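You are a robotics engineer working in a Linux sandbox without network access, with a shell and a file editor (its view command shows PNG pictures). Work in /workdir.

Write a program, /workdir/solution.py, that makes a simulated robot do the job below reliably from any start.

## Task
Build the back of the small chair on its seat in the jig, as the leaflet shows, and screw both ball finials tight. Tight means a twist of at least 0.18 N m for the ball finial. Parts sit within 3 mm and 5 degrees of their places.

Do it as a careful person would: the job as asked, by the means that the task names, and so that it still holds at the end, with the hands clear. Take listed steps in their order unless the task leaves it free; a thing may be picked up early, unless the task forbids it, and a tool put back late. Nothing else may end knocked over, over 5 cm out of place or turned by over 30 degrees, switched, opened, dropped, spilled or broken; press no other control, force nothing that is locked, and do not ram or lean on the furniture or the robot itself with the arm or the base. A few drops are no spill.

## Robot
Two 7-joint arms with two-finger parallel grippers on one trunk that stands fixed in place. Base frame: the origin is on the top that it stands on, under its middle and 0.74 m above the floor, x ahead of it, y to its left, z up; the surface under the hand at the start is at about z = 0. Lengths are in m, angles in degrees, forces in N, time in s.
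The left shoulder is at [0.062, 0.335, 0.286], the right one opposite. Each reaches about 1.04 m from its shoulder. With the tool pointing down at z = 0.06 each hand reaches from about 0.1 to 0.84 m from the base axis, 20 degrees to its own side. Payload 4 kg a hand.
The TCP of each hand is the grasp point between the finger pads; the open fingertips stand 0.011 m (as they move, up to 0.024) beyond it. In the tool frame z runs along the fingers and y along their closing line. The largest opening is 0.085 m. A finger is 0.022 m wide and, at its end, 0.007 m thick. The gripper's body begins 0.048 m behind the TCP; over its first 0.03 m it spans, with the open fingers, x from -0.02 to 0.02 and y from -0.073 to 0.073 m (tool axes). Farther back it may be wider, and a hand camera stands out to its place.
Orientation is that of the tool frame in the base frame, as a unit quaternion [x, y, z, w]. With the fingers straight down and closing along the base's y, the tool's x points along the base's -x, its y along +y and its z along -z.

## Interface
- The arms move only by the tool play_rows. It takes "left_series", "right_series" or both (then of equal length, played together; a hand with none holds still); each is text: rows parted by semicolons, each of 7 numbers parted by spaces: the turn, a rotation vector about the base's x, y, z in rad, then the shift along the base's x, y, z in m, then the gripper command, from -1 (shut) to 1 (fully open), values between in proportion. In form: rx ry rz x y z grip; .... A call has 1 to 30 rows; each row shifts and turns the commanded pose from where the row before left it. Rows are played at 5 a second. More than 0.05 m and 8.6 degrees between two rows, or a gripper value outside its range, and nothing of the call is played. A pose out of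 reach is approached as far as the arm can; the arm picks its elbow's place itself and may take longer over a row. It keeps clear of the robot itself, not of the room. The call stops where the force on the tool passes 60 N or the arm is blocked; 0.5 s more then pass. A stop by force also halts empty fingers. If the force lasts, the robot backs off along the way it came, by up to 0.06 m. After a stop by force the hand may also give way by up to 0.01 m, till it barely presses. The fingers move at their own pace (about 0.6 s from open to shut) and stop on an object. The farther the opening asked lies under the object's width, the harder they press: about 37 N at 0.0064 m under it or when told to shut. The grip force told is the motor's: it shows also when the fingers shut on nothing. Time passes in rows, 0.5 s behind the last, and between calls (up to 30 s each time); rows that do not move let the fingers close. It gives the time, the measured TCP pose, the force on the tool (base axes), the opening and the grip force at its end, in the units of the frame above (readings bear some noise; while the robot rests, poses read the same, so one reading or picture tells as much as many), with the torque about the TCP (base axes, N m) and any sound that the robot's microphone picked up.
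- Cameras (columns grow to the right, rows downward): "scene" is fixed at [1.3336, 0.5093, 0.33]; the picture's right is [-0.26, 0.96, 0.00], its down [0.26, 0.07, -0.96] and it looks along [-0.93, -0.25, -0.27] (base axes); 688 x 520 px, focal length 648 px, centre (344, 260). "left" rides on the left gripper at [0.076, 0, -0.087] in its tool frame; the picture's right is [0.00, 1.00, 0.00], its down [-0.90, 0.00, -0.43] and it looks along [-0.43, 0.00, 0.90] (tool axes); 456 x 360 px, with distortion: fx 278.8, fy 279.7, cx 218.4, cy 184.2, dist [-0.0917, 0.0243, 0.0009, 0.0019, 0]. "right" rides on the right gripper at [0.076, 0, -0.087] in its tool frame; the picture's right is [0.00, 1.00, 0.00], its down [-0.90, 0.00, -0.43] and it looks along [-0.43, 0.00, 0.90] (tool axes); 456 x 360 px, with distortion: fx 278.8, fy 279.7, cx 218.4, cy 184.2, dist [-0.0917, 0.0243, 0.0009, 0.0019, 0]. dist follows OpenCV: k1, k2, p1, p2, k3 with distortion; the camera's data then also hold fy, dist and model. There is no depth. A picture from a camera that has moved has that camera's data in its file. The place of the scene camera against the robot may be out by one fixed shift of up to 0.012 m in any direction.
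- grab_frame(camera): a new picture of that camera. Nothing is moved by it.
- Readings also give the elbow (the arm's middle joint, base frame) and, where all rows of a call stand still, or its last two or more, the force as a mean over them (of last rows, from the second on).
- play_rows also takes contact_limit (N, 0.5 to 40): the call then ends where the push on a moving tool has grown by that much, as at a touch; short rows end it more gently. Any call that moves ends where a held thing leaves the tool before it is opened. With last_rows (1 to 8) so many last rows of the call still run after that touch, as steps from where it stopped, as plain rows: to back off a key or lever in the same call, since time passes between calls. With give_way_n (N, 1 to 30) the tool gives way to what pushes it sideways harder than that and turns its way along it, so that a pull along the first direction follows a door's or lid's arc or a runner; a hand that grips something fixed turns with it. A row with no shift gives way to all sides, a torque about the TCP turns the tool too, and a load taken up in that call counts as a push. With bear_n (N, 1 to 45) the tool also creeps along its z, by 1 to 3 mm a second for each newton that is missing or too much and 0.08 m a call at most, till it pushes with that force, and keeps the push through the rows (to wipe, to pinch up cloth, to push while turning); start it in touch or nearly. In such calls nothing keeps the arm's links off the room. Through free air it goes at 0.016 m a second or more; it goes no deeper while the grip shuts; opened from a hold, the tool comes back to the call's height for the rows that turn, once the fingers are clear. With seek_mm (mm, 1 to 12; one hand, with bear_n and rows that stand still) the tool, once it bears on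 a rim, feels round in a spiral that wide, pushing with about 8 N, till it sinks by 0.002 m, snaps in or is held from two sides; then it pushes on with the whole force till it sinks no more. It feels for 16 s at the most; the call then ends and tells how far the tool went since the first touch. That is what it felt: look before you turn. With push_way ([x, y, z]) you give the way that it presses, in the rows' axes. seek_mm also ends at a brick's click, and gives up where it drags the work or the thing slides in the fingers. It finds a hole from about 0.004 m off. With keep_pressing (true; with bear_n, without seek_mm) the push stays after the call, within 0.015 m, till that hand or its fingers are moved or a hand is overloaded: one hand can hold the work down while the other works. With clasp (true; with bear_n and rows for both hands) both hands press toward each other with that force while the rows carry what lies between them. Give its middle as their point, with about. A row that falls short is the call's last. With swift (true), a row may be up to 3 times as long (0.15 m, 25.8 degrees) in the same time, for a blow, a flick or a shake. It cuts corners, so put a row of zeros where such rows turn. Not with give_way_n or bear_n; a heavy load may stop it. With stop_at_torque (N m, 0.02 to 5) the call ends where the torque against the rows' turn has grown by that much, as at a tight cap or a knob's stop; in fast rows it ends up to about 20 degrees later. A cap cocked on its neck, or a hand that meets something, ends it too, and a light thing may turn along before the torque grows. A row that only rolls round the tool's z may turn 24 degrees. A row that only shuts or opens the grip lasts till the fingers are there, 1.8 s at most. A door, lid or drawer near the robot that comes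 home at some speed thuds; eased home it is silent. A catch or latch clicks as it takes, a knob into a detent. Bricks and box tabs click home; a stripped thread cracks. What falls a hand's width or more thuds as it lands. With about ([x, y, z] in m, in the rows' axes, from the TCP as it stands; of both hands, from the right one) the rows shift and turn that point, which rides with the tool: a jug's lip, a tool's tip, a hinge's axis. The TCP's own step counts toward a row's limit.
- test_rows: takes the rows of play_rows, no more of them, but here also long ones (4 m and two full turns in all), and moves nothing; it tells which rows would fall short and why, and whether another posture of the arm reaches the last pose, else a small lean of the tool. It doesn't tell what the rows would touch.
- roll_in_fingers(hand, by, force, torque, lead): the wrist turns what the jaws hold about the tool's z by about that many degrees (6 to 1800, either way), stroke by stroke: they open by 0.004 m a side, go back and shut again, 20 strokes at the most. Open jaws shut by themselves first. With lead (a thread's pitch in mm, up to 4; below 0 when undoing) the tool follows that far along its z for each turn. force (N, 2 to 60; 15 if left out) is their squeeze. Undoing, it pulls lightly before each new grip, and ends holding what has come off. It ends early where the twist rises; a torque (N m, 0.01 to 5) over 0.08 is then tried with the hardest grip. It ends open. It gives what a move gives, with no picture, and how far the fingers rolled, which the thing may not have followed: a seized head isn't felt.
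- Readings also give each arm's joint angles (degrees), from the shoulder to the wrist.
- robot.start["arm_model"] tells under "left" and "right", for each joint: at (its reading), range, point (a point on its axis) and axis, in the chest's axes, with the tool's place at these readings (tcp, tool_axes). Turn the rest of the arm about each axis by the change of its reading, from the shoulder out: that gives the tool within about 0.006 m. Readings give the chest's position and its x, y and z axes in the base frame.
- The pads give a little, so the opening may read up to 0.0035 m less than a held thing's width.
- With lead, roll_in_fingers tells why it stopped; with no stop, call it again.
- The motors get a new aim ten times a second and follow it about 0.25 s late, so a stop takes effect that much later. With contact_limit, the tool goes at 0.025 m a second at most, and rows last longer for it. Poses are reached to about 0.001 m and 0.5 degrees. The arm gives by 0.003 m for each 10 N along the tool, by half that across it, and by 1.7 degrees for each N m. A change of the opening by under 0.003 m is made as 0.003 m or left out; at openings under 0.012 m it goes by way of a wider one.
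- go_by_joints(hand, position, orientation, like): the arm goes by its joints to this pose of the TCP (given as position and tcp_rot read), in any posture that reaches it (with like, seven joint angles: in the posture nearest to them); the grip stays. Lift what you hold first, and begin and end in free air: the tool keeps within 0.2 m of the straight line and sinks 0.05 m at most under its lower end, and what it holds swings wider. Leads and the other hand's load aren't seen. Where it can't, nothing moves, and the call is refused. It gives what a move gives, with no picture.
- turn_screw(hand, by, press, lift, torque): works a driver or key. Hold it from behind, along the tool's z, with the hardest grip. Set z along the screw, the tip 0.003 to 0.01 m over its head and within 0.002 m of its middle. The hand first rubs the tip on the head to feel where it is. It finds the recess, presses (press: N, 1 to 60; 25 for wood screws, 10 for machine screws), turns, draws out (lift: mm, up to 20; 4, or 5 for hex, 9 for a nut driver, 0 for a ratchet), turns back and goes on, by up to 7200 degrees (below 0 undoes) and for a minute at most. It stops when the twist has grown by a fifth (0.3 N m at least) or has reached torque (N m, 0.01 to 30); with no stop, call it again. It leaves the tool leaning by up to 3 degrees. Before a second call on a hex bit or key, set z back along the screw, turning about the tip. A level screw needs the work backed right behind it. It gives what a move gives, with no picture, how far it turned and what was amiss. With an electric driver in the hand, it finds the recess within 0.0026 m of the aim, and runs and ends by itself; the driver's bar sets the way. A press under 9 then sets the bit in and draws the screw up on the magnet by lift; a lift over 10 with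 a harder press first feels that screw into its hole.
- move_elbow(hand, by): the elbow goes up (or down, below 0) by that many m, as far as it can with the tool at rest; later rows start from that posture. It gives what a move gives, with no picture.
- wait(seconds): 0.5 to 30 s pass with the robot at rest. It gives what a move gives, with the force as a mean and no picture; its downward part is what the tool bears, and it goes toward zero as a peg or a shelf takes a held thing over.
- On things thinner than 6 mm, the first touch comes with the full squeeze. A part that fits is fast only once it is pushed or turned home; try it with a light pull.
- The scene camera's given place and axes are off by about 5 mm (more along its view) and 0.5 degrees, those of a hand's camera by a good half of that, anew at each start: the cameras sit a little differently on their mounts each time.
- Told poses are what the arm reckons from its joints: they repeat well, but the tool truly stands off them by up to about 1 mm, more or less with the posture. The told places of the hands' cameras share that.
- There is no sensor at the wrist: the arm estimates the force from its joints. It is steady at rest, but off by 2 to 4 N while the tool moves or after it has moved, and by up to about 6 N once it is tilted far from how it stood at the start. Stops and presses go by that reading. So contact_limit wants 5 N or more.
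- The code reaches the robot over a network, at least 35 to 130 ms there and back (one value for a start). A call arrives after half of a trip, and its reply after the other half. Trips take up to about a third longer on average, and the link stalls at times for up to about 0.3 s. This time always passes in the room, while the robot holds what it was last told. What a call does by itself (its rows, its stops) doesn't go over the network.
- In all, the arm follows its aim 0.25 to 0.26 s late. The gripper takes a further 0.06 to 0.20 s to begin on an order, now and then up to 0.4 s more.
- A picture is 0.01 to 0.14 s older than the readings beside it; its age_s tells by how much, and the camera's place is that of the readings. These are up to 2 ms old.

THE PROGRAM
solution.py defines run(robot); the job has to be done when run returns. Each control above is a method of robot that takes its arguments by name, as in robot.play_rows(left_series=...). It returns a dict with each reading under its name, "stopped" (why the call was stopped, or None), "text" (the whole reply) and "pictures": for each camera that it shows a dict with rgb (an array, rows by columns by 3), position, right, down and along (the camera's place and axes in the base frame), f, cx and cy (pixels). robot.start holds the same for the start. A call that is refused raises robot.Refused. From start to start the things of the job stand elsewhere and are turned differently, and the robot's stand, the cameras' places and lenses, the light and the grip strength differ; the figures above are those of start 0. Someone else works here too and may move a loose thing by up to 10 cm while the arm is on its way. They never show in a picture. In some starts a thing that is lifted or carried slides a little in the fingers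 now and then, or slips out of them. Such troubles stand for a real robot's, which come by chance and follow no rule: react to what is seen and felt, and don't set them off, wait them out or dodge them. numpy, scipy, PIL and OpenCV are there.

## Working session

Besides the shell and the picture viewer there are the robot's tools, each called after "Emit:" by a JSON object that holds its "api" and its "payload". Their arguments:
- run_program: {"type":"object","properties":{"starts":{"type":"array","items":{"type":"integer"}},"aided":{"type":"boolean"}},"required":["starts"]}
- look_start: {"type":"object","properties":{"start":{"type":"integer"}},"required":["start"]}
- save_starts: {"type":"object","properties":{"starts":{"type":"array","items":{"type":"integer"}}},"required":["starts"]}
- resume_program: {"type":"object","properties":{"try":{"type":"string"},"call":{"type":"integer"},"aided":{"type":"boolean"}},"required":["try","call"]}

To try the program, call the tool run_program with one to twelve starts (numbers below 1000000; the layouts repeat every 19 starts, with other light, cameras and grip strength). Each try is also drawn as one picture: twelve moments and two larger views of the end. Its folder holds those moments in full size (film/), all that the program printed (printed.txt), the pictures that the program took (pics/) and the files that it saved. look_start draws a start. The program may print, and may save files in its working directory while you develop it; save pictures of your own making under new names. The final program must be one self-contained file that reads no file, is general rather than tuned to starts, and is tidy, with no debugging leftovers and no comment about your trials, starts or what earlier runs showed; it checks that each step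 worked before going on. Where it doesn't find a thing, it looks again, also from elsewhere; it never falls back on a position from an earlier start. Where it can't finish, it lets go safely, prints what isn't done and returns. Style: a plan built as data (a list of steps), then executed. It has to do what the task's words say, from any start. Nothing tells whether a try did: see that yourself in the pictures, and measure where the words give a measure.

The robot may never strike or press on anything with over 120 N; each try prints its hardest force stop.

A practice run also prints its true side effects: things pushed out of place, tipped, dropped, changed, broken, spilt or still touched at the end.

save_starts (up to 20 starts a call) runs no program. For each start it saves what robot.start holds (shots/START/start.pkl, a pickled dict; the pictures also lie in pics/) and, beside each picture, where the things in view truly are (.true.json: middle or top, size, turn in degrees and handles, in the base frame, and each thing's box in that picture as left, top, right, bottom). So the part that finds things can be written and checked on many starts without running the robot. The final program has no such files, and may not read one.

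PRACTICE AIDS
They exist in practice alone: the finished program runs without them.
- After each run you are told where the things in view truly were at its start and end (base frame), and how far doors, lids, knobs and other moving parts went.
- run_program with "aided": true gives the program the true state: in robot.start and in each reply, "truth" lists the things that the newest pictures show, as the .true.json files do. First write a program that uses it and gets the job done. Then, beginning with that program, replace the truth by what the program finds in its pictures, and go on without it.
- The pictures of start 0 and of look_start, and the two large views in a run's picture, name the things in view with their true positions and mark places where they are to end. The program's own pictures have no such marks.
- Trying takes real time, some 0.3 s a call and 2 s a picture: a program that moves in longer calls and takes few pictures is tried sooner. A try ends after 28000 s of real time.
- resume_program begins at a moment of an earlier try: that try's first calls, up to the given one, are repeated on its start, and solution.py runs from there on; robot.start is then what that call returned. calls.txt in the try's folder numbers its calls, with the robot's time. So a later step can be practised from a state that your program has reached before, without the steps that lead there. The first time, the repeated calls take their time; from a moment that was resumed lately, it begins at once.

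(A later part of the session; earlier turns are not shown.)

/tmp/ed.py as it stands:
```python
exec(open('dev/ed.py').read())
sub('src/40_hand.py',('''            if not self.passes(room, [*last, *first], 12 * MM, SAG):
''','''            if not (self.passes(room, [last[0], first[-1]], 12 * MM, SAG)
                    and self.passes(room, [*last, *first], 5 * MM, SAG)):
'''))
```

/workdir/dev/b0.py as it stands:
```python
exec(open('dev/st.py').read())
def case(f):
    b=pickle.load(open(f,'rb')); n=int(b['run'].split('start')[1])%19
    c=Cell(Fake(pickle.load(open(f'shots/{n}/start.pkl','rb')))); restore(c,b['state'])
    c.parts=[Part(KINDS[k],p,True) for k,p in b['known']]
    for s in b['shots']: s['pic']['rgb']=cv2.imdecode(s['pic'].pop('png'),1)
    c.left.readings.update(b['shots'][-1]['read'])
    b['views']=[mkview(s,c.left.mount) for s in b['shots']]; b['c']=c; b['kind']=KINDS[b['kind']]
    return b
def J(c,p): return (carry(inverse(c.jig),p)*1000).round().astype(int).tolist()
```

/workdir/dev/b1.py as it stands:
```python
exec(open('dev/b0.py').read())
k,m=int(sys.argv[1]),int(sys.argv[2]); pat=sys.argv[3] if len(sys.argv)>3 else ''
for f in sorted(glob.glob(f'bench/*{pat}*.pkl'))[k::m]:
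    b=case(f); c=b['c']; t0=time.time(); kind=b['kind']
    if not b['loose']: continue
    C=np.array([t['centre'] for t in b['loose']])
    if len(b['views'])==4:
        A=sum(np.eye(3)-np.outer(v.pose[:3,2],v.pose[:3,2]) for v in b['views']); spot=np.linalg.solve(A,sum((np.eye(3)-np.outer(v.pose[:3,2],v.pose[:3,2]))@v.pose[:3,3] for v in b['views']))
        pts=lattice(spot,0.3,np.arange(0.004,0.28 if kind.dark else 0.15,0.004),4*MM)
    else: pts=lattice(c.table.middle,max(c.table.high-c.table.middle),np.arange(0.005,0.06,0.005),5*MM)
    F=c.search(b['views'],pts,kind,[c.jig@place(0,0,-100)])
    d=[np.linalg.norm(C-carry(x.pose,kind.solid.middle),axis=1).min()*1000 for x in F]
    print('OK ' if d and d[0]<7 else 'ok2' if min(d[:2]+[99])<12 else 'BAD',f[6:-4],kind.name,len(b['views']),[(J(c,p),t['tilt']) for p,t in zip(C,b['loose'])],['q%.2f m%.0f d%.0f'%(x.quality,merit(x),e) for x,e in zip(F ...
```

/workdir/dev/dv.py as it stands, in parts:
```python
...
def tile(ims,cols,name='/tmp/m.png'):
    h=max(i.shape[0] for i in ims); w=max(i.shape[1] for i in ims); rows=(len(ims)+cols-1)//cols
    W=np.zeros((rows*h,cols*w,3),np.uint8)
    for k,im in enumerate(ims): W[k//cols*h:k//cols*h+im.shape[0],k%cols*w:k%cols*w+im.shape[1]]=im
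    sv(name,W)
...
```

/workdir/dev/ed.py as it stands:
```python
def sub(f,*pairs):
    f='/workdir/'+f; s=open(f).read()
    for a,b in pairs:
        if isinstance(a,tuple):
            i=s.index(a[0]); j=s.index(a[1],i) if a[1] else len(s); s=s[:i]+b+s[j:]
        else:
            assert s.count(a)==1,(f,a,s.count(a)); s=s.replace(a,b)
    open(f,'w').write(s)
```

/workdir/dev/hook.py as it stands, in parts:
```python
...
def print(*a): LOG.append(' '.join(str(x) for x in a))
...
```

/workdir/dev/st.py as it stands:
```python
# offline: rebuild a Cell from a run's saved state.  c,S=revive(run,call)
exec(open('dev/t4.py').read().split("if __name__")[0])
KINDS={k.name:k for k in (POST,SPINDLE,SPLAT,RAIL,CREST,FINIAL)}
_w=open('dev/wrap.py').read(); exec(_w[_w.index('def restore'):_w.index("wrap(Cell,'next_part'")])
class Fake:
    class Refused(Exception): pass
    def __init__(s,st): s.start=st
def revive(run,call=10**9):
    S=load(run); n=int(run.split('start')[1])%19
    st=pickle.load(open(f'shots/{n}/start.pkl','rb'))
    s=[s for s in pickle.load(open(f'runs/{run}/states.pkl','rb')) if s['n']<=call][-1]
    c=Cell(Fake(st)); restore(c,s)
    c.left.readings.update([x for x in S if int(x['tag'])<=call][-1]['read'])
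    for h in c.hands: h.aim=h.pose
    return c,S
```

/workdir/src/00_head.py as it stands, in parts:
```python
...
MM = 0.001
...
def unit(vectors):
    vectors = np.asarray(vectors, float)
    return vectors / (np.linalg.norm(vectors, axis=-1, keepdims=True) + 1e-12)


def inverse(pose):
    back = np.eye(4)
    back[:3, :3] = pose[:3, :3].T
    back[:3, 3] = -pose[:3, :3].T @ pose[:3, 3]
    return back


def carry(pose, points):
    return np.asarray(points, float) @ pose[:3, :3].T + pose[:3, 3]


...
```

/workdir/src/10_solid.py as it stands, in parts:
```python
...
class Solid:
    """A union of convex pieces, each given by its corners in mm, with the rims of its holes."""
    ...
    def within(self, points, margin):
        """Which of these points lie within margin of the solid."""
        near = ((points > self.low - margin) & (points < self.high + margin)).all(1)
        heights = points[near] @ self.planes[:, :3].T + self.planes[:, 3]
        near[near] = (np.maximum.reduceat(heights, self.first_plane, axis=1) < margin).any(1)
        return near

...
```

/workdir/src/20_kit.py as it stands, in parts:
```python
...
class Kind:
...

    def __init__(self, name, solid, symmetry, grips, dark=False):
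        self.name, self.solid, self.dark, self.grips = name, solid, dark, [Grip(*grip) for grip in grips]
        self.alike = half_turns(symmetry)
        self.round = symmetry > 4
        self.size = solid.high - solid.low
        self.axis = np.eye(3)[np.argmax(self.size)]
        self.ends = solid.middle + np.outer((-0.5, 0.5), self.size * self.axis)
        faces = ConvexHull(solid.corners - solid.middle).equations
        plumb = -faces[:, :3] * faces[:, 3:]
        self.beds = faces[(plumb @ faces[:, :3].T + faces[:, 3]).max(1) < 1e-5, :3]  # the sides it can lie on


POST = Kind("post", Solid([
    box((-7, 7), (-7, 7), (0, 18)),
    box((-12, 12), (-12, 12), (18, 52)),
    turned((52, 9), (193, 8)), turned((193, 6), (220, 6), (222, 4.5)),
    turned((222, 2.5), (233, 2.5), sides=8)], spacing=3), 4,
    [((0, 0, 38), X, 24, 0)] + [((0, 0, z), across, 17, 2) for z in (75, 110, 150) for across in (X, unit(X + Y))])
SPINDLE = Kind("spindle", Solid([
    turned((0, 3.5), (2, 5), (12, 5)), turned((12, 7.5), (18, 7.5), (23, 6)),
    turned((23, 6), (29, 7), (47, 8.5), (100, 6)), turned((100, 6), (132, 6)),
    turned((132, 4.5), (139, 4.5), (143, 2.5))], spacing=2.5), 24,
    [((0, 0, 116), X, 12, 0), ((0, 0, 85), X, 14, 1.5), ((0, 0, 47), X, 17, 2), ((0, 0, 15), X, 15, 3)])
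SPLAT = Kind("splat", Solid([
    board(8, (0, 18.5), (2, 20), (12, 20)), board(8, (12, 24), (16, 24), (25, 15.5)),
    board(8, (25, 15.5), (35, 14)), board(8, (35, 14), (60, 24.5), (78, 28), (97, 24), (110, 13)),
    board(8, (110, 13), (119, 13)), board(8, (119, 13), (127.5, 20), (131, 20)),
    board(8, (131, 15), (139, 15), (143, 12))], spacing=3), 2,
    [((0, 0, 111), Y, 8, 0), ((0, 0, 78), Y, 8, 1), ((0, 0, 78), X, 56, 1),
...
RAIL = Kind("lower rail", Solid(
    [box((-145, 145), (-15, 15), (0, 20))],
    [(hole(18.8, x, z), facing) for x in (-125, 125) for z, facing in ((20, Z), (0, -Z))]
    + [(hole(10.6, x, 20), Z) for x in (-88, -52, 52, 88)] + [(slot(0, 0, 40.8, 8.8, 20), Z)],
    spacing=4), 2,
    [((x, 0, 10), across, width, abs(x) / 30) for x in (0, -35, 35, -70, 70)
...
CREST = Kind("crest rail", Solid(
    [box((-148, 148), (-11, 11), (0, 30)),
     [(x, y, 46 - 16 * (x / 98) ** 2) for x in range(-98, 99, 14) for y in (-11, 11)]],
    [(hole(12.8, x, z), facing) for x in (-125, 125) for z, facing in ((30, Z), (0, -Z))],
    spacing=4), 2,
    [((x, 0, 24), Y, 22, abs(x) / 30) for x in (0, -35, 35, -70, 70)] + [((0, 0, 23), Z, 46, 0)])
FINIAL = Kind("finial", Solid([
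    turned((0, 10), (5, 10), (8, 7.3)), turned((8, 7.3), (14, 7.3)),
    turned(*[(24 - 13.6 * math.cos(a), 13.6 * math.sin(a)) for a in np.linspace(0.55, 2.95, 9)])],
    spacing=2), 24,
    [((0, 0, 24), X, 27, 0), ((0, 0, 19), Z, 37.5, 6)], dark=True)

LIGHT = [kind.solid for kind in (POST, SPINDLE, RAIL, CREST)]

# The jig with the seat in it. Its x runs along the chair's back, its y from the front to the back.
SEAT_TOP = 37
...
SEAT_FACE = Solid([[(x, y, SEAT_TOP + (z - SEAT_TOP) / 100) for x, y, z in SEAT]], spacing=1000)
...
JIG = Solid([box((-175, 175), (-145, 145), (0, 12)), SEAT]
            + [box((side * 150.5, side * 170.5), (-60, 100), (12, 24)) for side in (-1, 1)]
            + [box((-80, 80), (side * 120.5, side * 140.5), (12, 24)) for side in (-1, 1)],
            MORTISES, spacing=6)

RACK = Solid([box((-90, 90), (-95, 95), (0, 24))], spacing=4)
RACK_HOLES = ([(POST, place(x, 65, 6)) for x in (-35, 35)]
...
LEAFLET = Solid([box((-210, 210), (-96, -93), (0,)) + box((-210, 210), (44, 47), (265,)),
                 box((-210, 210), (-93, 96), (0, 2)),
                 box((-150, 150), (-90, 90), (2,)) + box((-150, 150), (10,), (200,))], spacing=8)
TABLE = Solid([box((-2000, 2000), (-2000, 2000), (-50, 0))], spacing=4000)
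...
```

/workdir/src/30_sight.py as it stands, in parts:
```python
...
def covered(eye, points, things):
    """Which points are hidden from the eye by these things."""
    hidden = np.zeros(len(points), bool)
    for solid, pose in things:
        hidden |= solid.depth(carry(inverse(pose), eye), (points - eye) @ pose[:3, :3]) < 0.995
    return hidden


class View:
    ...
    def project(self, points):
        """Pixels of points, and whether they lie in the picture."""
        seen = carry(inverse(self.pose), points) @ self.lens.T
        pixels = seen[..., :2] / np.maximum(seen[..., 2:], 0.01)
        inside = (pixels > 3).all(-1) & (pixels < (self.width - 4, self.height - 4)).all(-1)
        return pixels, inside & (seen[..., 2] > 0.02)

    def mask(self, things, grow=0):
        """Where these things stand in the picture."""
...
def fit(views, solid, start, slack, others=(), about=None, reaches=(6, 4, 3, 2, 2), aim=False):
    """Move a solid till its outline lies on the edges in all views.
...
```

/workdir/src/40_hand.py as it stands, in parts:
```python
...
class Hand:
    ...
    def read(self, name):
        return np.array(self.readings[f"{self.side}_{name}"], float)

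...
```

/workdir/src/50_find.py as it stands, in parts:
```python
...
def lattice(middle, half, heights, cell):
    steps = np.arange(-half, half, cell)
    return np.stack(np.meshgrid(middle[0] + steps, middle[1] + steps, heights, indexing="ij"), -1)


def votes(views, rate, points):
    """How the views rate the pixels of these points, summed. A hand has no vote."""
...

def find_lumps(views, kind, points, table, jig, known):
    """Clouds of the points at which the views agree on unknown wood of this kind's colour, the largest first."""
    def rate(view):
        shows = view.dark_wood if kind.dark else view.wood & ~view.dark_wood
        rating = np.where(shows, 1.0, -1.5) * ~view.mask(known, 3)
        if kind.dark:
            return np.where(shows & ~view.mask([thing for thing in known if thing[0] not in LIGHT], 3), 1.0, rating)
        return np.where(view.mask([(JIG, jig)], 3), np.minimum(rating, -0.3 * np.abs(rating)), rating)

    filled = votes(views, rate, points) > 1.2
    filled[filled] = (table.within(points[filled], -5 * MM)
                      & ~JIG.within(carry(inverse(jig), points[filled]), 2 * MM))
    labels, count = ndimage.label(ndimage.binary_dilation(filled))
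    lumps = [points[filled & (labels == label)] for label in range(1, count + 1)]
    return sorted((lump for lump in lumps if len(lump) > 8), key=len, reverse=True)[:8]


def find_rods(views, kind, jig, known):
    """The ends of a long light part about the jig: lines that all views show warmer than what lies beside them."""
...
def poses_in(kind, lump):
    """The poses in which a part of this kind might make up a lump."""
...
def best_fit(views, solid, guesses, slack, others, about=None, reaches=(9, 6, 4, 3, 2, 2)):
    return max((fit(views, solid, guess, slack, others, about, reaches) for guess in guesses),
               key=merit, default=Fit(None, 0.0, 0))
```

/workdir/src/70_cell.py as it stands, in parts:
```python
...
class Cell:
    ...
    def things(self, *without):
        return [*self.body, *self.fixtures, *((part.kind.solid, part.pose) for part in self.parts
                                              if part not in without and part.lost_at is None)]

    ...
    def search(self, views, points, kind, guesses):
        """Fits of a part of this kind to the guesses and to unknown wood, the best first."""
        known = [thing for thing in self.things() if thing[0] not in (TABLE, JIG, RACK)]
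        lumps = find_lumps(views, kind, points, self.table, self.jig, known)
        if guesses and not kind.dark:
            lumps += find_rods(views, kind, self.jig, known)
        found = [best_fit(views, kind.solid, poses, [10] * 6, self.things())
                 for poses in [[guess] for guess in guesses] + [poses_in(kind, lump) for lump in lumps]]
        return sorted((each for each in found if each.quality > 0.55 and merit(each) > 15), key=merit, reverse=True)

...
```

View /tmp/m.png

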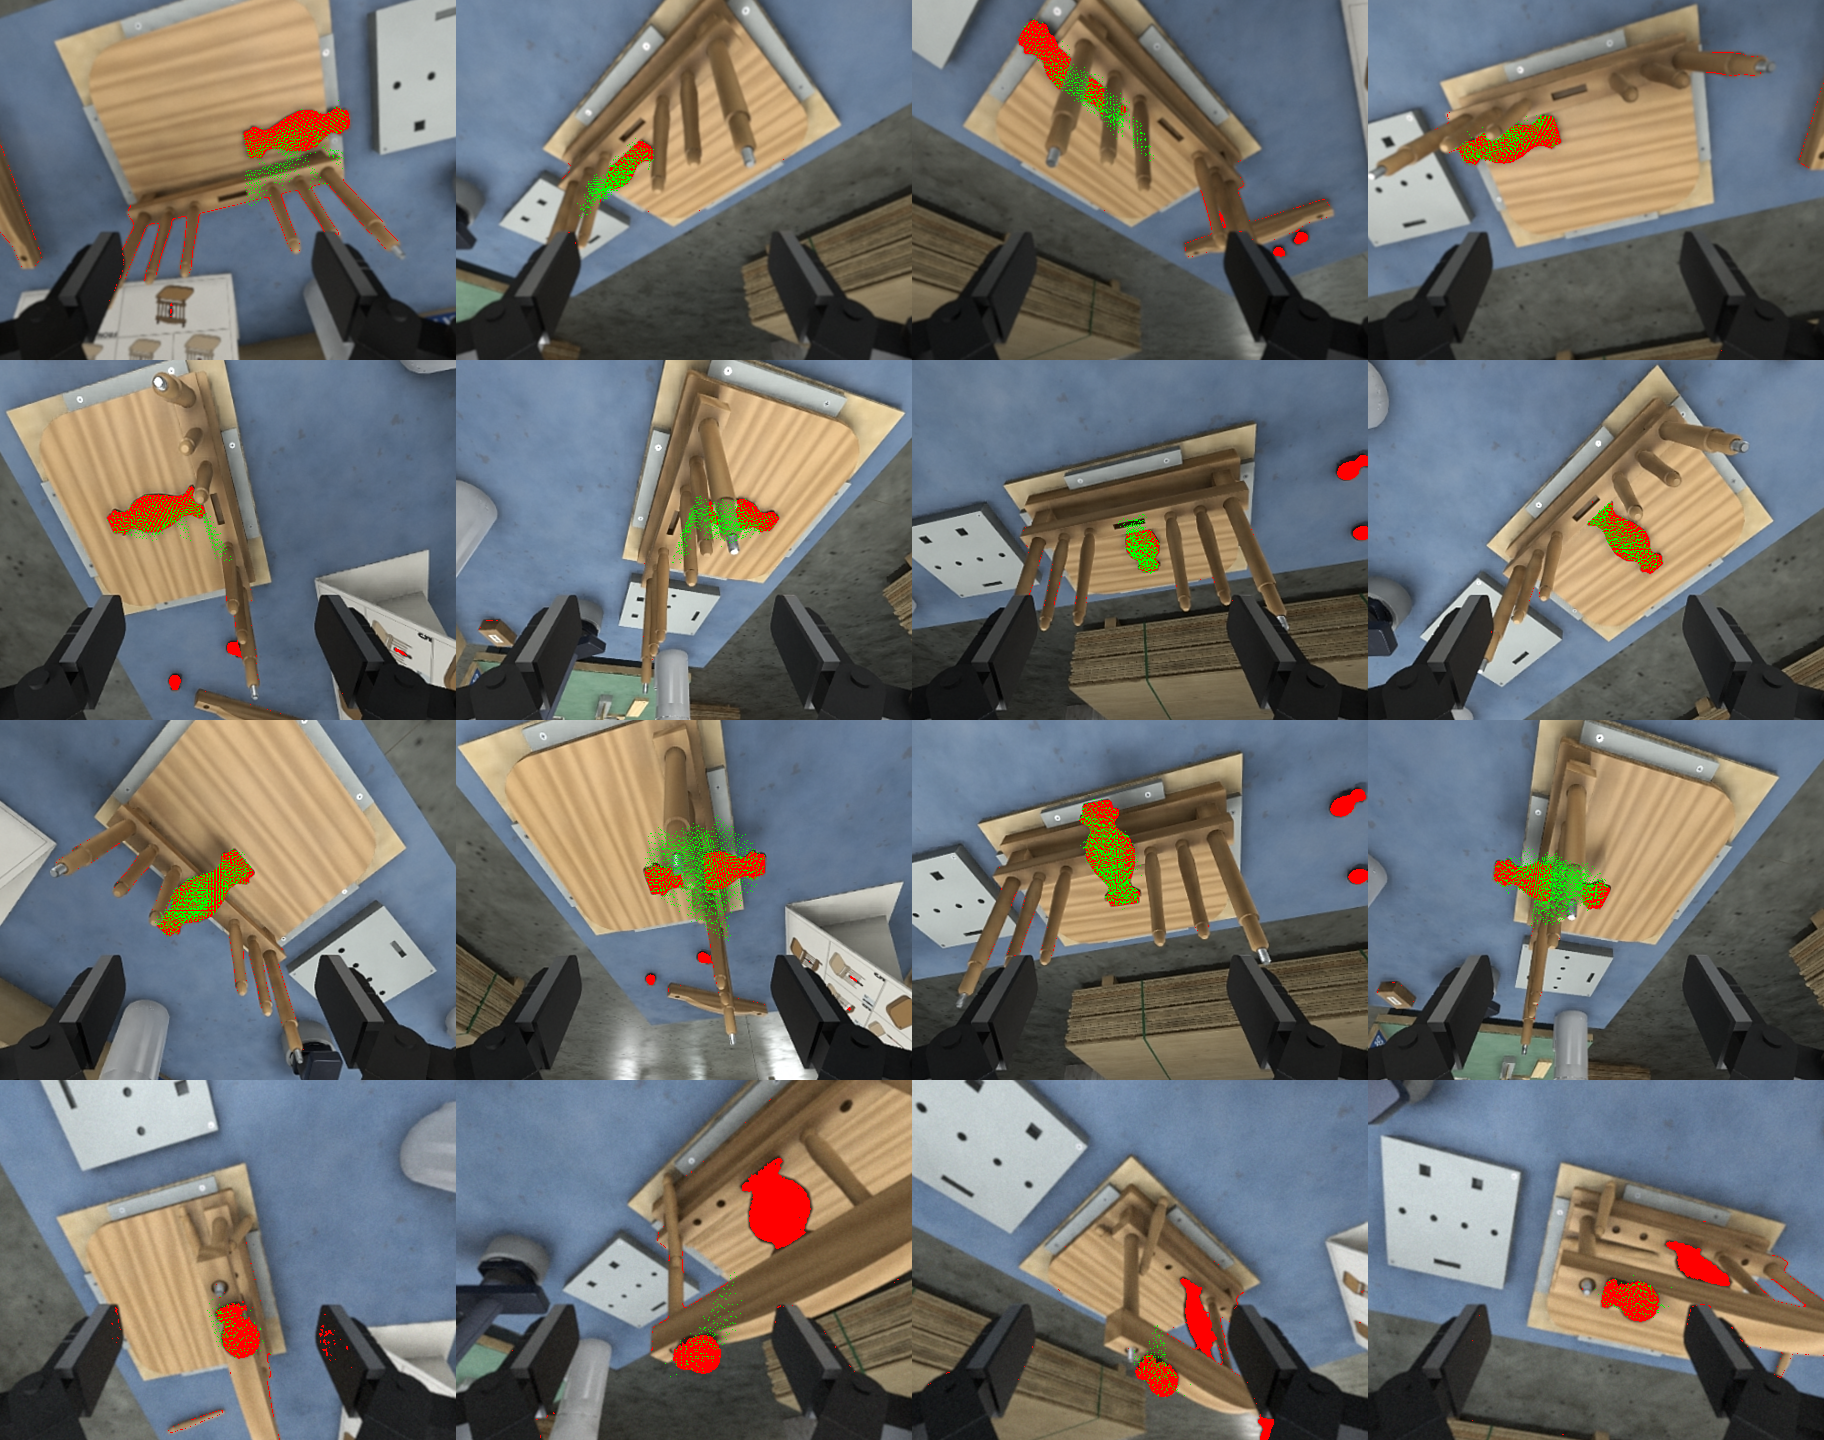

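```bash
cd /workdir; python3 - <<'EOF'
exec(open('dev/ed.py').read())
sub('src/50_find.py',
(("def find_lumps(","    labels, count = "),'''def find_lumps(views, kind, points, table, things):
    """Clouds of the points at which the views agree on unknown wood of this kind's colour, the largest first."""
    def shows(view):
        return view.dark_wood if kind.dark else view.wood & ~view.dark_wood

    alike = [(solid, pose) for solid, pose in things if solid is LEAFLET or solid in (DARK if kind.dark else LIGHT)]
    rating = votes(views, lambda view: shows(view) & ~view.mask(alike, 3), points)
    filled = rating > 1.2
    spots, rating = points[filled], rating[filled]
    for view in views:
        rating -= 1.5 * votes([view], lambda _: ~shows(view), spots) * ~covered(view.pose[:3, 3], spots, things)
    for solid, pose in things:
        rating *= ~solid.within(carry(inverse(pose), spots), 0)
    filled[filled] = (rating > 1.2) & table.within(spots, -5 * MM)
'''))
sub('src/20_kit.py',("LIGHT = [kind.solid for kind in (POST, SPINDLE, RAIL, CREST)]\n\n",""),
("RACK = Solid(","LIGHT, DARK = [JIG, *(kind.solid for kind in (POST, SPINDLE, RAIL, CREST))], [SPLAT.solid, FINIAL.solid]\n\nRACK = Solid("),
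("    def __init__(self, name, solid, symmetry, grips, dark=False):\n        self.name, self.solid, self.dark, self.grips = name, solid, dark,","    def __init__(self, name, solid, symmetry, grips, dark=False):\n        self.name, self.solid, self.dark, self.grips = name, solid, dark,"))
sub('src/70_cell.py',
("find_lumps(views, kind, points, self.table, self.jig, known)","find_lumps(views, kind, points, self.table, self.things())"))
EOF
mkdir -p bench_x; mv bench/029_start3_* bench/031_start60_1090.pkl bench/031_start54_0431.pkl bench/031_start58_0674.pkl bench/031_start58_0717.pkl bench/031_start65_0432.pkl bench/031_start65_0462.pkl bench_x/; for i in 0174 0186 0227 0242 0275 0290 0323 0338 0379 0394 0424 0436 0469 0484 0514; do mv bench/029_start14_$i.pkl bench_x/; done
export OMP_NUM_THREADS=1; (timeout 570 python3 dev/b1.py 0 2 > /tmp/o1 2>&1 & timeout 570 python3 dev/b1.py 1 2 > /tmp/o2 2>&1; wait); cat /tmp/o1 /tmp/o2 | cut -c1-3 | sort | uniq -c; cat /tmp/o1 /tmp/o2 | grep -v '^OK' | sort -k2 | cut -c1-190
```

```text
     17 BAD
    207 OK 
      1 ok2
BAD 029_start14_0144 lower rail 4 [([240, 58, 10], 0)] ['q0.92 m124 d242'] 3s
BAD 031_start53_0195 spindle 4 [([323, -85, 8], 92)] [] 4s
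BAD 031_start53_0314 spindle 4 [([-77, 51, 45], 92)] ['q0.63 m99 d15', 'q0.63 m94 d13', 'q0.61 m85 d9'] 3s
ok2 031_start53_0350 spindle 10 [([-77, 51, 45], 92)] ['q0.65 m111 d9', 'q0.62 m105 d7', 'q0.63 m85 d8'] 6s
BAD 031_start53_1030 finial 10 [([-96, 100, 258], 73)] [] 1s
BAD 031_start53_1057 finial 4 [([-96, 100, 258], 73)] [] 1s
BAD 031_start53_1091 finial 10 [([-96, 100, 258], 73)] [] 1s
BAD 031_start60_0619 spindle 4 [([-95, 130, 64], 30)] [] 3s
BAD 031_start60_0649 spindle 10 [([-95, 130, 64], 30)] [] 6s
BAD 031_start62_0423 spindle 4 [([-204, -37, 8], 92)] ['q0.70 m70 d20', 'q0.71 m57 d14', 'q0.62 m36 d35'] 3s
BAD 031_start63_0873 splat 10 [([7, 97, 95], 90)] [] 3s
BAD 031_start66_0189 spindle 4 [([103, 121, 80], 21)] [] 3s
BAD 031_start66_0219 spindle 10 [([103, 121, 80], 21)] [] 5s
BAD 031_start66_0234 spindle 4 [([103, 121, 80], 21)] ['q0.59 m29 d296'] 3s
BAD 031_start66_0270 spindle 4 [([103, 121, 80], 21)] [] 3s
BAD 031_start66_0303 spindle 10 [([103, 121, 80], 21)] [] 6s
BAD 031_start66_0805 spindle 4 [([-99, 95, 155], 10), ([102, 122, 80], 22)] ['q0.56 m30 d243'] 3s
BAD 031_start66_0835 spindle 10 [([-99, 95, 155], 10), ([102, 122, 80], 22)] [] 5s
```

```bash
cd /workdir; cat > /tmp/e7.py <<'EOF'
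exec(open('dev/b0.py').read())
ims=[]
for f in sys.argv[1:]:
    b=case(f'bench/{f}.pkl'); c=b['c']; kind=b['kind']; C=np.array(b['loose'][0]['centre'])
    known=[t for t in c.things() if t[0] not in(TABLE,JIG,RACK)]
    L=find_lumps(b['views'],kind,lattice(C,0.3,np.arange(0.004,0.28,0.004),4*MM),c.table,c.things())
    print(f,J(c,C),[(len(l),J(c,l.mean(0)),len(poses_in(kind,l))) for l in L[:4]])
    R=[] if kind.dark else find_rods(b['views'],kind,c.jig,known); print('  rods',[J(c,r) for r in R])
    for l in L[:1]:
        print('  ',['%.2f/%d/%.0f'%(x.quality,x.count,1000*np.linalg.norm(carry(x.pose,kind.solid.middle)-C)) for x in (fit(b['views'],kind.solid,p,[10]*6,c.things(),None,(9,6,4,3,2,2)) for p in poses_in(kind,l))][:8])
    for v in b['views'][-4:]:
        im=(255*(v.rgb/255)**0.8).astype(np.uint8)
        for l in L[:3]:
            px,ins=v.project(l[::3]); px=px[ins].astype(int); im[px[:,1],px[:,0]]=(0,255,0)
        for r in R[:1]: cv2.line(im,*map(tuple,v.project(r)[0].astype(int).tolist()),(255,0,255),1)
        cv2.circle(im,tuple(v.project(C)[0].astype(int).tolist()),2,(255,0,0),-1)
        ims.append(im)
tile(ims,4)
EOF
python3 /tmp/e7.py 029_start14_0144 031_start53_0195 031_start62_0423 031_start60_0619 031_start66_0270
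```

```text
029_start14_0144 [240, 58, 10] [(356, [234, -75, 22], 0), (44, [294, -86, 39], 0)]
  rods [[[177, 113, 50], [-112, 94, 28]], [[176, 111, 50], [-112, 100, 26]], [[153, 109, 50], [-136, 96, 26]]]
   []
031_start53_0195 [323, -85, 8] [(4360, [177, -109, 190], 6), (3492, [2, -152, 192], 2), (406, [63, -32, 222], 6), (46, [33, -86, 250], 0)]
  rods [[[18, -86, 45], [-124, -79, 47]], [[-133, -78, 45], [10, -92, 41]], [[-6, -88, 45], [-149, -78, 44]]]
   ['0.37/266/231', '0.33/294/231', '0.37/282/232', '0.36/312/230', '0.31/349/241', '0.38/333/244']
031_start62_0423 [-204, -37, 8] [(1243, [103, -136, 208], 6), (956, [11, -120, 206], 2), (713, [-190, -37, 24], 6)]
  rods [[[-208, -71, 8], [-218, 72, 8]], [[-187, 79, 32], [-176, -63, 34]], [[-205, -90, 8], [-219, 53, 9]]]
   ['0.40/308/376', '0.44/299/376', '0.47/289/371', '0.49/280/372', '0.39/300/387', '0.46/301/384']
031_start60_0619 [-95, 130, 64] [(1938, [-28, 427, 108], 2), (558, [-324, 298, 162], 6), (77, [-90, 157, 23], 0), (39, [-114, 68, 274], 0)]
  rods [[[-152, -90, 20], [-16, -70, 61]], [[-143, -90, 20], [-5, -77, 56]], [[-154, -90, 20], [-22, -68, 70]]]
   ['0.20/219/298', '0.16/259/302']
031_start66_0270 [103, 121, 80] [(256, [315, -44, 239], 6), (12, [104, 113, 99], 0)]
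  rods [[[-4, -94, 45], [138, -99, 35]], [[-106, 94, 45], [-24, -23, 34]], [[-91, 9, 45], [50, -3, 30]]]
   ['0.41/150/319', '0.39/226/315', '0.33/248/293', '0.29/270/293', '0.53/161/339', '0.41/156/339']
```

View /tmp/m.png

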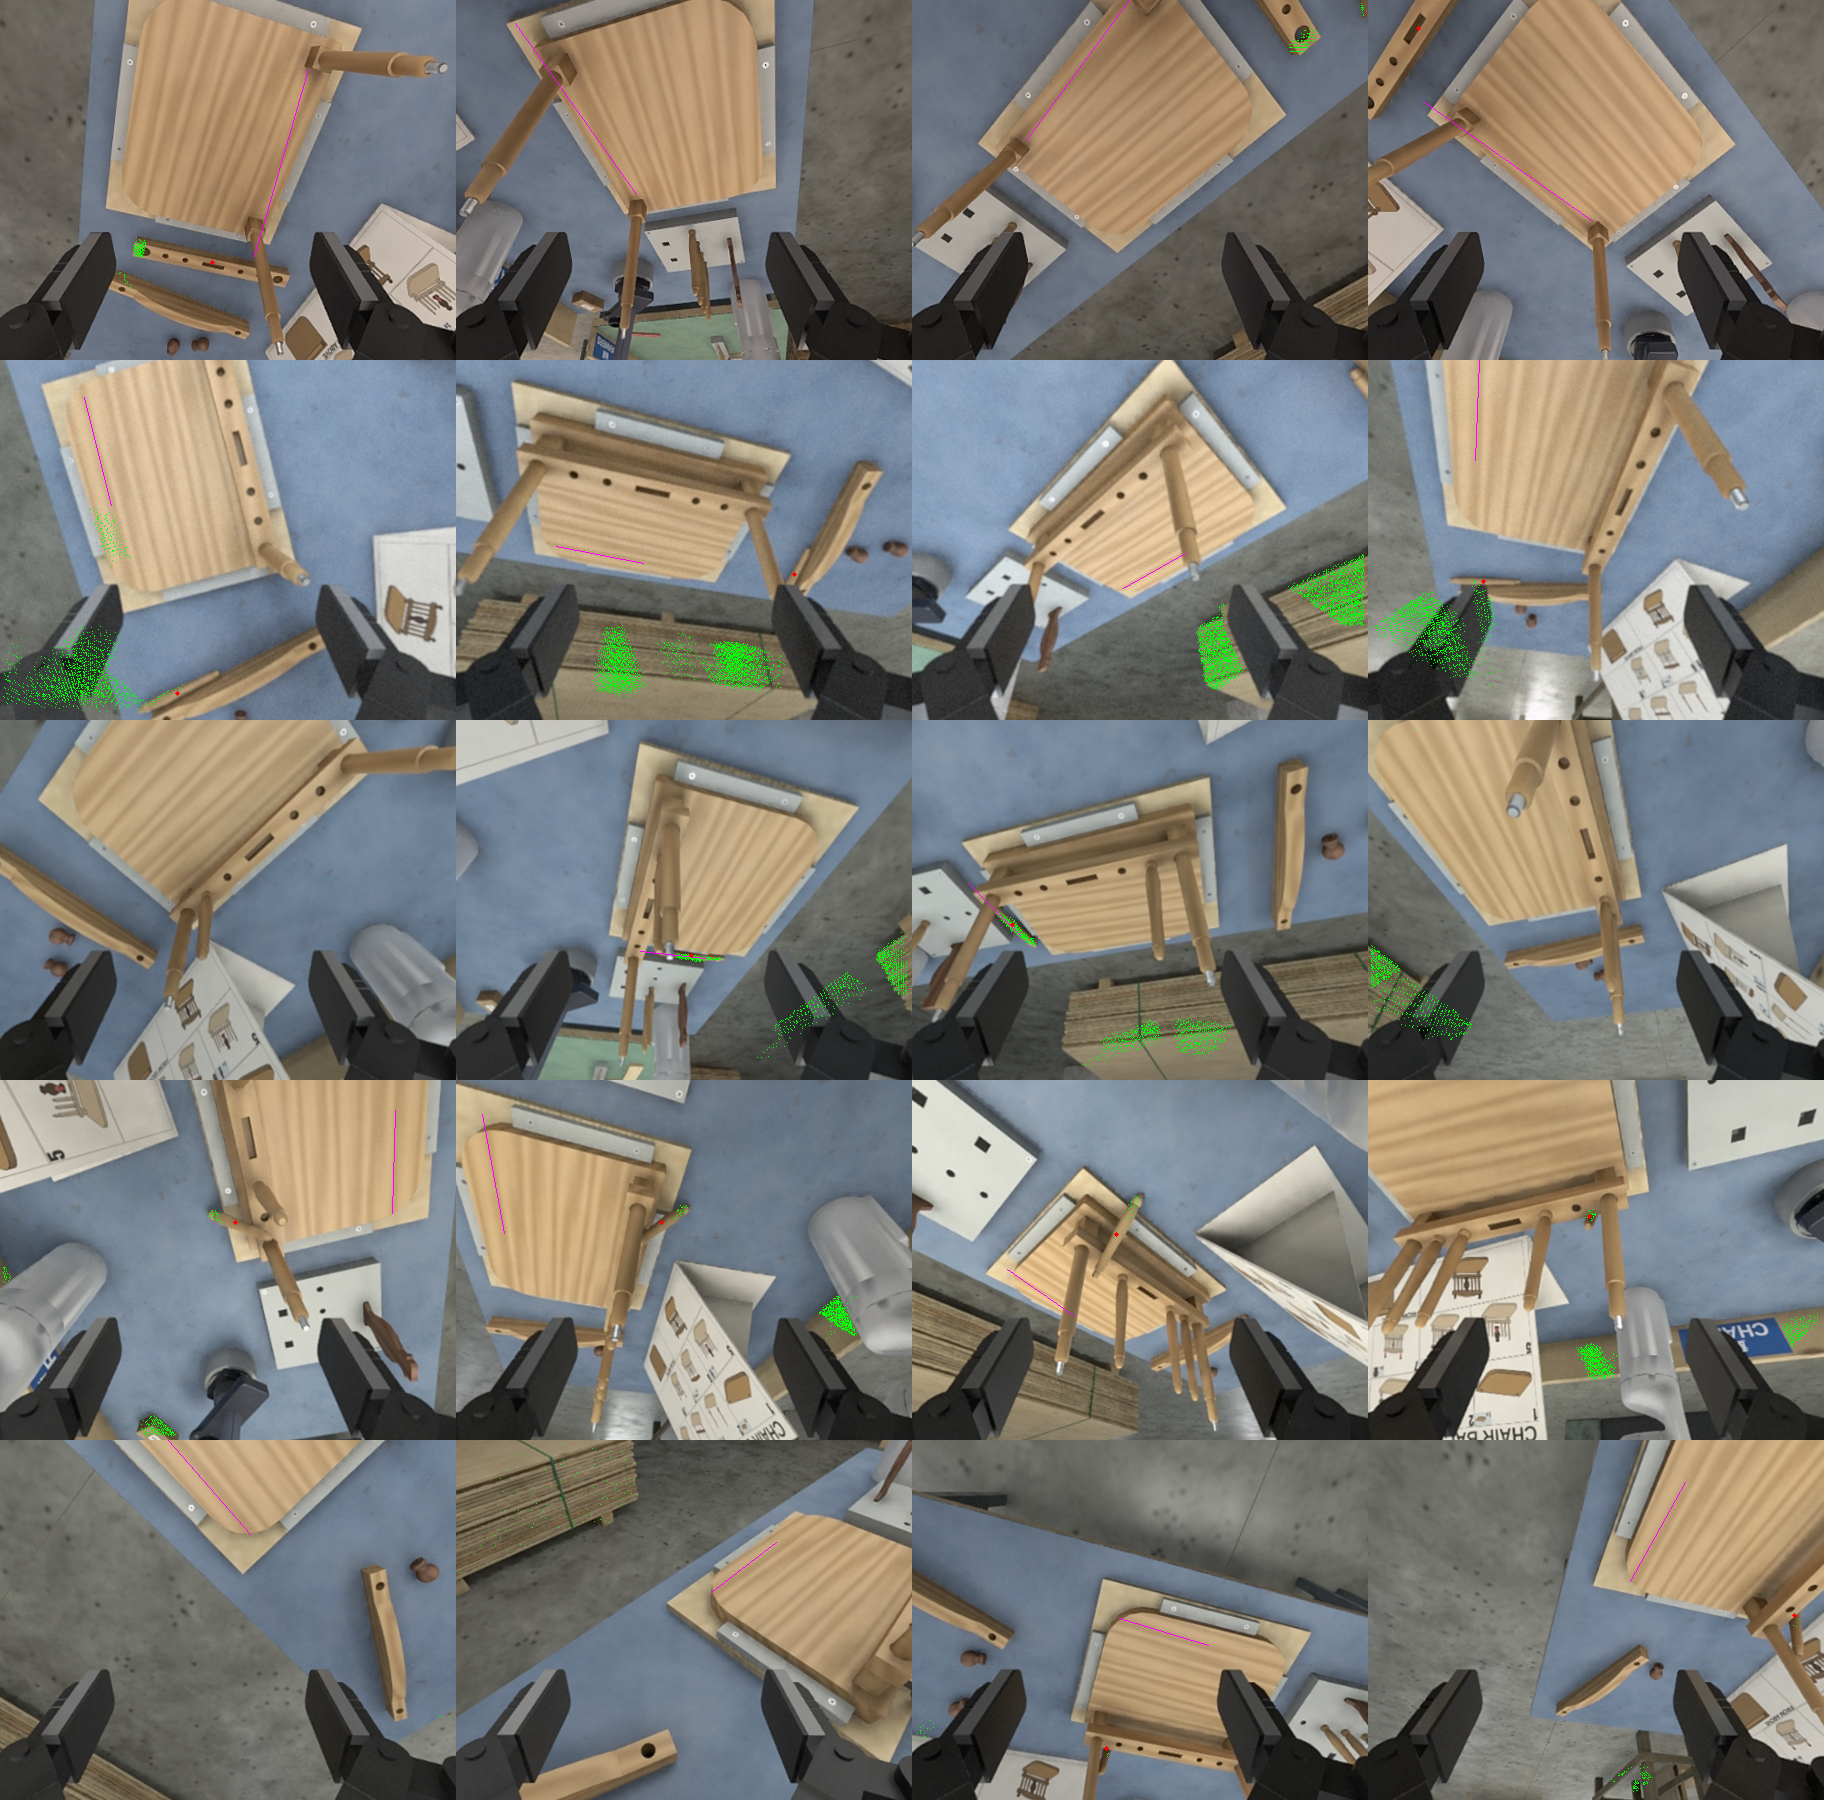

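```bash
cd /workdir; cat dev/sv.py | head -30; python3 dev/sv.py 029_start14; cat > /tmp/rod.py <<'EOF'
P=dict(w=0.4,K=12)
def inside(things, points, margin):
    return np.any([solid.within(carry(inverse(pose), points), margin) for solid, pose in things], axis=0)
def find_rods(views, kind, spot, jig, things):
    length, thickness = kind.size.max(), np.sort(kind.size)[:2].mean()
    known=[t for t in things if t[0] in LIGHT]
    maps = []
    for view in views:
        plain = ~view.mask(known, 2) | (view.mask([(SEAT_FACE, jig)], -2) & ~view.mask([t for t in known if t[0] is not JIG], 2))
        weight = np.where(plain, 1, P['w']) * ~view.mask([*view.hands,*(t for t in things if t[0] in DARK or t[0] is LEAFLET)], 2)
        weight[[0, -1]] = weight[:, [0, -1]] = 0
        maps.append((cv2.GaussianBlur(view.warmth - 0.5 * view.redness + 0.1 * view.light, (0, 0), 1.2), view.wood, weight))
    def rate(rods):
        total = np.zeros(len(rods))
        for view, (tint, wood, weight) in zip(views, maps):
            first, last = view.project(rods)[0].swapaxes(0, 1)
            scale = view.lens[0, 0] / np.maximum(carry(inverse(view.pose), rods.mean(1))[:, 2], 0.1)
            aside = unit(last - first) @ [[0, 1], [-1, 0]] * (0.7 * thickness * scale + 1)[:, None]
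            line = np.linspace(first, last, 17)[1::2]
            on, left, right = (tuple(np.clip(np.round(line + side * aside).astype(int), 0, (view.width - 1, view.height - 1)).T[::-1])
                               for side in (0, 1, -1))
            ridge = np.where(wood[on], np.clip((tint[on] - np.maximum(tint[left], tint[right])) / 0.04, P.get('lo',-1), 1), -2)
            total += (ridge * weight[on]).mean(1) * np.linalg.norm(last - first, axis=1) / (scale * length)
        return total
    random, count = np.random.default_rng(len(views)), 1000000
    feet = spot * (1, 1, 0) + np.column_stack([random.uniform(-0.3, 0.3, (count, 2)), random.choice([0, 12, 24, *[SEAT_TOP] * 2, 80, 91], count) * MM + thickness / 2])
    feet = feet[inside(things, feet - thickness / 2 * Z, 2 * MM)]; count = len(feet)
    ways = np.column_stack([random.normal(size=(count, 2)), random.choice([0, 0.3, 1, 4], count) * random.random(count)])
    for kept, jitter in ((1500, 5 * MM), (300, 3 * MM), (100, 1.5 * MM), (P['K'], 0)):
        rods = np.stack([feet, feet + length * unit(ways)], 1)
        rods = rods[~np.any([inside(things, feet + share * length * unit(ways), 0) for share in (0.1, 0.5, 0.9)], axis=0)]
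        sc=rate(rods); rods = rods[np.argsort(-sc)]; sc=-np.sort(-sc)
        firsts = np.unique(np.round(rods.mean(1) / (0.04 - 6 * jitter)), axis=0, return_index=True)[1]
        rods = rods[np.sort(firsts)[:kept]]; sc=sc[np.sort(firsts)[:kept]]
        feet, ways = (np.repeat(each, 30000 // kept, axis=0) for each in (rods[:, 0], unit(rods[:, 1] - rods[:, 0])))
        feet += jitter * (random.normal(size=feet.shape) + 3 * ways * random.normal(size=(len(ways), 1))) * (1, 1, 0)
        ways += 2 * jitter / length * random.normal(size=ways.shape)
    return rods, sc
EOF
cat > /tmp/e4.py <<'EOF'
exec(open('dev/b0.py').read()); exec(open('/tmp/rod.py').read())
P.update(eval(sys.argv[1]))
for f in '53_0195 62_0423 53_0314 54_0355 57_0263 58_0563 60_0619 60_0649 63_0396 66_0189 66_0219 66_0234 66_0805 53_0474 53_0522'.split():
    b=case(f'bench/031_start{f}.pkl'); c=b['c']; t0=time.time(); C=np.array([t['centre'] for t in b['loose']])
    rods,sc=find_rods(b['views'],b['kind'],C[0]+(0.04,0.05,0),c.jig,c.things()); t1=time.time()-t0
    out=[]
    for p in C:
        d=np.linalg.norm(rods.mean(1)-p,axis=1)*1000; i=np.argmax(d<max(15,d.min()+1))
        F=best_fit(b['views'],b['kind'].solid,poses_in(b['kind'],rods[i]),[10]*6,c.things())
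        out.append('#%d d%.0f %.2f fit q%.2f d%.0f'%(i,d[i],sc[i],F.quality,1000*np.linalg.norm(carry(F.pose,b['kind'].solid.middle)-p)))
    print(f,out,sc[[0,-1]].round(2),'%.1fs'%t1)
EOF
python3 /tmp/e4.py "{}" > /tmp/o1 & python3 /tmp/e4.py "dict(w=0.7,lo=-0.3)" > /tmp/o2; wait; cat /tmp/o1 /tmp/o2
```

```text
# offline replay of the survey: python3 dev/sv.py RUN...
exec(open('dev/st.py').read())
def replay(run):
    S=[s for s in load(run) if s['cam']=='left'][:14]; n=int(run.split('start')[1])%19
    c=Cell(Fake(pickle.load(open(f'shots/{n}/start.pkl','rb'))))
    c.views=[mkview(s,c.left.mount) for s in S]; c.truth=alltruth(S)
    c.scan=lambda: c.views[:10]; c.look_round=lambda *a: c.views[10:]; c.post_lookout=lambda: None
    return c
def report(run):
    c=replay(run); t0=time.time()
    try: c.survey()
    except Setback as e: print(run,'FAIL',e); return c
    true=seat_true(c.truth); lf=tru(c.truth,'leaflet')[0]; L=c.fixtures[2][1] if len(c.fixtures)>2 else shift()
    out=['%s cast %.2f jig %s %.1f leaf %.0f/%.0f'%(run,c.left.mount.cast,((c.jig-true)[:2,3]*1000).round(1),azimuth(c.jig[:3,0])-45,np.linalg.norm(L[:2,3]-lf['centre'][:2])*1000,(azimuth(L[:3,0])-lf['yaw']+180)%360-180)]
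    for p in c.parts[7:]:
        d=min(np.linalg.norm(carry(p.pose,p.kind.solid.middle)-t['centre']) for t in c.truth if kind_of(t['name']) is p.kind)
        out.append('LOST' if p.lost_at is not None else '%.0f%s'%(d*1000,'' if p.kind is FINIAL or p.pose[2,2]>0.95 else '!'))
    print(*out,'%.0fs'%(time.time()-t0)); return c
if __name__=='__main__':
    for r in sys.argv[1:]: report(r)
029_start14 cast 0.07 jig [ 0.  -0.4] 0.1 leaf 2/0 0 0 2 1 20s
53_0195 ['#2 d140 0.96 fit q0.00 d140'] [1.   0.74] 6.3s
62_0423 ['#6 d17 0.73 fit q0.82 d8'] [0.81 0.67] 6.7s
53_0314 ['#0 d7 2.77 fit q0.63 d15'] [2.77 1.05] 6.7s
54_0355 ['#0 d5 2.21 fit q0.68 d4'] [2.21 0.6 ] 4.9s
57_0263 ['#0 d2 2.64 fit q0.78 d1'] [2.64 1.05] 6.1s
58_0563 ['#1 d3 2.50 fit q0.65 d3', '#4 d5 2.36 fit q0.77 d1'] [2.52 0.82] 6.4s
60_0619 ['#10 d127 0.43 fit q0.81 d131'] [1.06 0.43] 8.4s
60_0649 ['#6 d103 1.00 fit q0.75 d113'] [1.37 0.94] 8.8s
63_0396 ['#0 d4 2.67 fit q0.87 d1'] [2.67 0.84] 5.1s
66_0189 ['#0 d7 0.94 fit q0.82 d1'] [0.94 0.66] 7.3s
66_0219 ['#6 d72 1.15 fit q0.53 d71'] [1.67 1.  ] 8.0s
66_0234 ['#0 d7 1.00 fit q0.78 d1'] [1.   0.59] 5.9s
66_0805 ['#5 d135 0.66 fit q0.40 d138', '#2 d95 0.79 fit q0.75 d80'] [0.93 0.58] 6.6s
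53_0474 ['#9 d67 1.07 fit q0.51 d65', '#0 d6 2.55 fit q0.65 d2'] [2.55 0.86] 6.1s
53_0522 ['#2 d70 1.36 fit q0.49 d69', '#0 d4 1.63 fit q0.61 d4'] [1.63 0.86] 7.3s
53_0195 ['#10 d53 0.94 fit q0.00 d53'] [1.71 0.94] 6.5s
62_0423 ['#7 d146 0.93 fit q0.37 d153'] [1.14 0.87] 6.4s
53_0314 ['#0 d9 2.80 fit q0.63 d15'] [2.8  1.14] 9.2s
54_0355 ['#0 d10 2.23 fit q0.67 d8'] [2.23 0.79] 6.4s
57_0263 ['#0 d5 2.65 fit q0.78 d1'] [2.65 1.52] 5.8s
58_0563 ['#5 d7 2.30 fit q0.66 d2', '#2 d3 2.46 fit q0.77 d1'] [2.63 1.37] 6.5s
60_0619 ['#4 d16 0.86 fit q0.50 d13'] [0.95 0.78] 7.6s
60_0649 ['#11 d71 1.56 fit q0.55 d69'] [2.43 1.56] 9.5s
63_0396 ['#0 d5 2.93 fit q0.87 d1'] [2.93 0.95] 7.9s
66_0189 ['#0 d8 1.43 fit q0.82 d1'] [1.43 0.96] 5.7s
66_0219 ['#9 d77 1.98 fit q0.72 d75'] [2.9  1.88] 8.9s
66_0234 ['#0 d6 1.48 fit q0.78 d1'] [1.48 0.84] 6.9s
66_0805 ['#7 d102 1.00 fit q0.55 d94', '#6 d12 1.00 fit q0.83 d2'] [1.61 0.93] 6.8s
53_0474 ['#5 d67 1.40 fit q0.52 d65', '#0 d8 2.50 fit q0.58 d8'] [2.5  1.14] 7.3s
53_0522 ['#11 d16 1.10 fit q0.44 d19', '#0 d5 1.73 fit q0.62 d5'] [1.73 1.1 ] 3.6s
```

```bash
cd /workdir; for s in 54 62 63; do grep -E -B1 -A3 "FOUND spindle \[ *-?[0-9]+ +-?[0-9]+ +4[0-9]\]" runs/031_start$s/log.txt | cut -c1-140; done; cat /tmp/031_start6{5,6}.txt | head -0; grep -E "no way|no free|blocked|STOP|Refused|no way there|does not" runs/031_start*/log.txt | cut -c10-150 | sed 's/\[[0-9]*\]//' | sort | uniq -c | sort -k2 | head -50
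```

```text
   [204 395s] confirm spindle True q0.74 n438 err[-0.6  1.6 -0.3] tilt92/92
FOUND spindle [-77  11  45] up [ 1.    0.   -0.03]
   [212 408s] picked spindle tilt 47 cost 3.7 open 34 width 11.7
   [214] STOP stopped in row 4 (left hand): the held thing left the tool; the commanded pose is now the measured one
   [215 410s] follow failed 31 goal [0.46 0.13 0.21] [ 0.5   0.5  -0.71] miss [-87.4 -36.8 -56.3] 91.5 q [  3.  49. -10. 100. -34.  65. -32.
--
   [285 515s] confirm spindle True q0.83 n439 err[-0.5  1.5 -0.3] tilt92/92
FOUND spindle [-60   6  45] up [ 1.   -0.01 -0.03]
   [289] go_by_joints None 
   [296 534s] picked spindle tilt 46 cost 3.7 open 34 width 11.7
   [305 549s] watch q0.71 n226 seen [0.3 0.3 0. ] 0.7  err[-0.2  0.5  0.4] tilt0/0
--
   [397 699s] confirm spindle True q0.76 n436 err[-0.3  1.4 -0.3] tilt92/92
FOUND spindle [ 73 -49  45] up [ 0.93  0.36 -0.03]
   [406 715s] picked spindle tilt 47 cost 3.7 open 34 width 11.7
DROP spindle high row 33 at [ 52  95 136] -> [([52, 95, 151], 0)]
   [413 733s] follow failed 35 goal [0.35 0.19 0.26] [ 0.5   0.5  -0.71] miss [ 0.  -0.  -0.2] 0.3 q [  7.  54.  20.  88. -54.  81. -28.] [ 
   [308 535s] confirm spindle True q0.78 n442 err[-1.5 -0.2 -0.3] tilt92/92
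FOUND spindle [  0 -39  45] up [ 1.    0.04 -0.03]
   [317 551s] picked spindle tilt 47 cost 3.7 open 34 width 11.6
   [324 564s] watch q0.64 n235 seen [-1.2 -0.7  0.5] 0.1  err[-0.9  0.7 -0.7] tilt1/0
   [330 575s] lower (0, 5.5) h 11.8 of 12 w 11.6
      1 start53/log.txt:    STOP stopped in row 2 (left hand): it sank and bears again, or is held from two sides; the commanded pose is now the 
      2 start53/log.txt:first spindle: there is no way to grasp the spindle
      1 start54/log.txt:    STOP stopped in row 2 (left hand): it sank and bears again, or is held from two sides; the commanded pose is now the 
      1 start54/log.txt:    STOP stopped in row 4 (left hand): the held thing left the tool; the commanded pose is now the measured one
      2 start54/log.txt:third spindle: there is no way to grasp the spindle
      1 start57/log.txt:    STOP stopped in row 16 (left hand): the force on the tool passed its limit at 64 N (the readings are from after the 
      2 start57/log.txt:    STOP stopped in row 3 (left hand): the held thing left the tool; the commanded pose is now the measured one
      1 start57/log.txt:    STOP stopped in row 7 (left hand): the held thing left the tool; the commanded pose is now the measured one
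      1 start57/log.txt:splat: the splat does not go in
      2 start57/log.txt:third spindle: there is no way to grasp the spindle
      1 start60/log.txt:    STOP stopped in row 10 (left hand): the held thing left the tool; the commanded pose is now the measured one
      1 start60/log.txt:    STOP stopped in row 9 (left hand): the held thing left the tool; the commanded pose is now the measured one
      2 start60/log.txt:second finial: it found no way there; nothing moved
      9 start60/log.txt:splat: the left hand finds no free way
      1 start62/log.txt:    STOP stopped in row 10 (left hand): the held thing left the tool; the commanded pose is now the measured one
      1 start62/log.txt:    STOP stopped in row 3 (left hand): the held thing left the tool; the commanded pose is now the measured one
      1 start62/log.txt:    STOP stopped in row 5 (right hand): the held thing left the tool; the commanded pose is now the measured one
      1 start63/log.txt:    STOP stopped in row 16 (left hand): the held thing left the tool; the commanded pose is now the measured one
      1 start63/log.txt:    STOP stopped in row 17 (left hand): the held thing left the tool; the commanded pose is now the measured one
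      9 start65/log.txt:first spindle: the left hand finds no free way
      9 start65/log.txt:fourth spindle: the left hand finds no free way
      1 start66/log.txt:    STOP stopped in row 22 (left hand): the arm was blocked (upper arm on something outside); the commanded pose is now 
      1 start66/log.txt:    STOP stopped in row 30 (left hand): the arm was blocked (upper arm on something outside); the commanded pose is now 
      1 start66/log.txt:   [242 409s] follow failed 24 goal [0.58 0.17 0.18] [-0.   -0.91 -0.42] miss [ -5.9 -20.4  10. ] 15.6 q [  77.   50.   10.  
      1 start66/log.txt:   [663 1127s] follow failed 35 goal [0.18 0.16 0.07] [-0.44 -0.76 -0.47] miss [  3.2   2.4 118. ] 19.7 q [  75.    5.   21. 
      1 start66/log.txt:first spindle: the left hand did not arrive: stopped in row 22 (left hand): the arm was blocked (upper arm on something outsi
      1 start66/log.txt:fourth spindle: the left hand did not arrive: stopped in row 30 (left hand): the arm was blocked (upper arm on something outs
      6 start66/log.txt:fourth spindle: the left hand finds no free way
      9 start66/log.txt:second finial: the finial does not come to sit in its place
      1 start66/log.txt:splat: the splat does not come to sit in its place
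```

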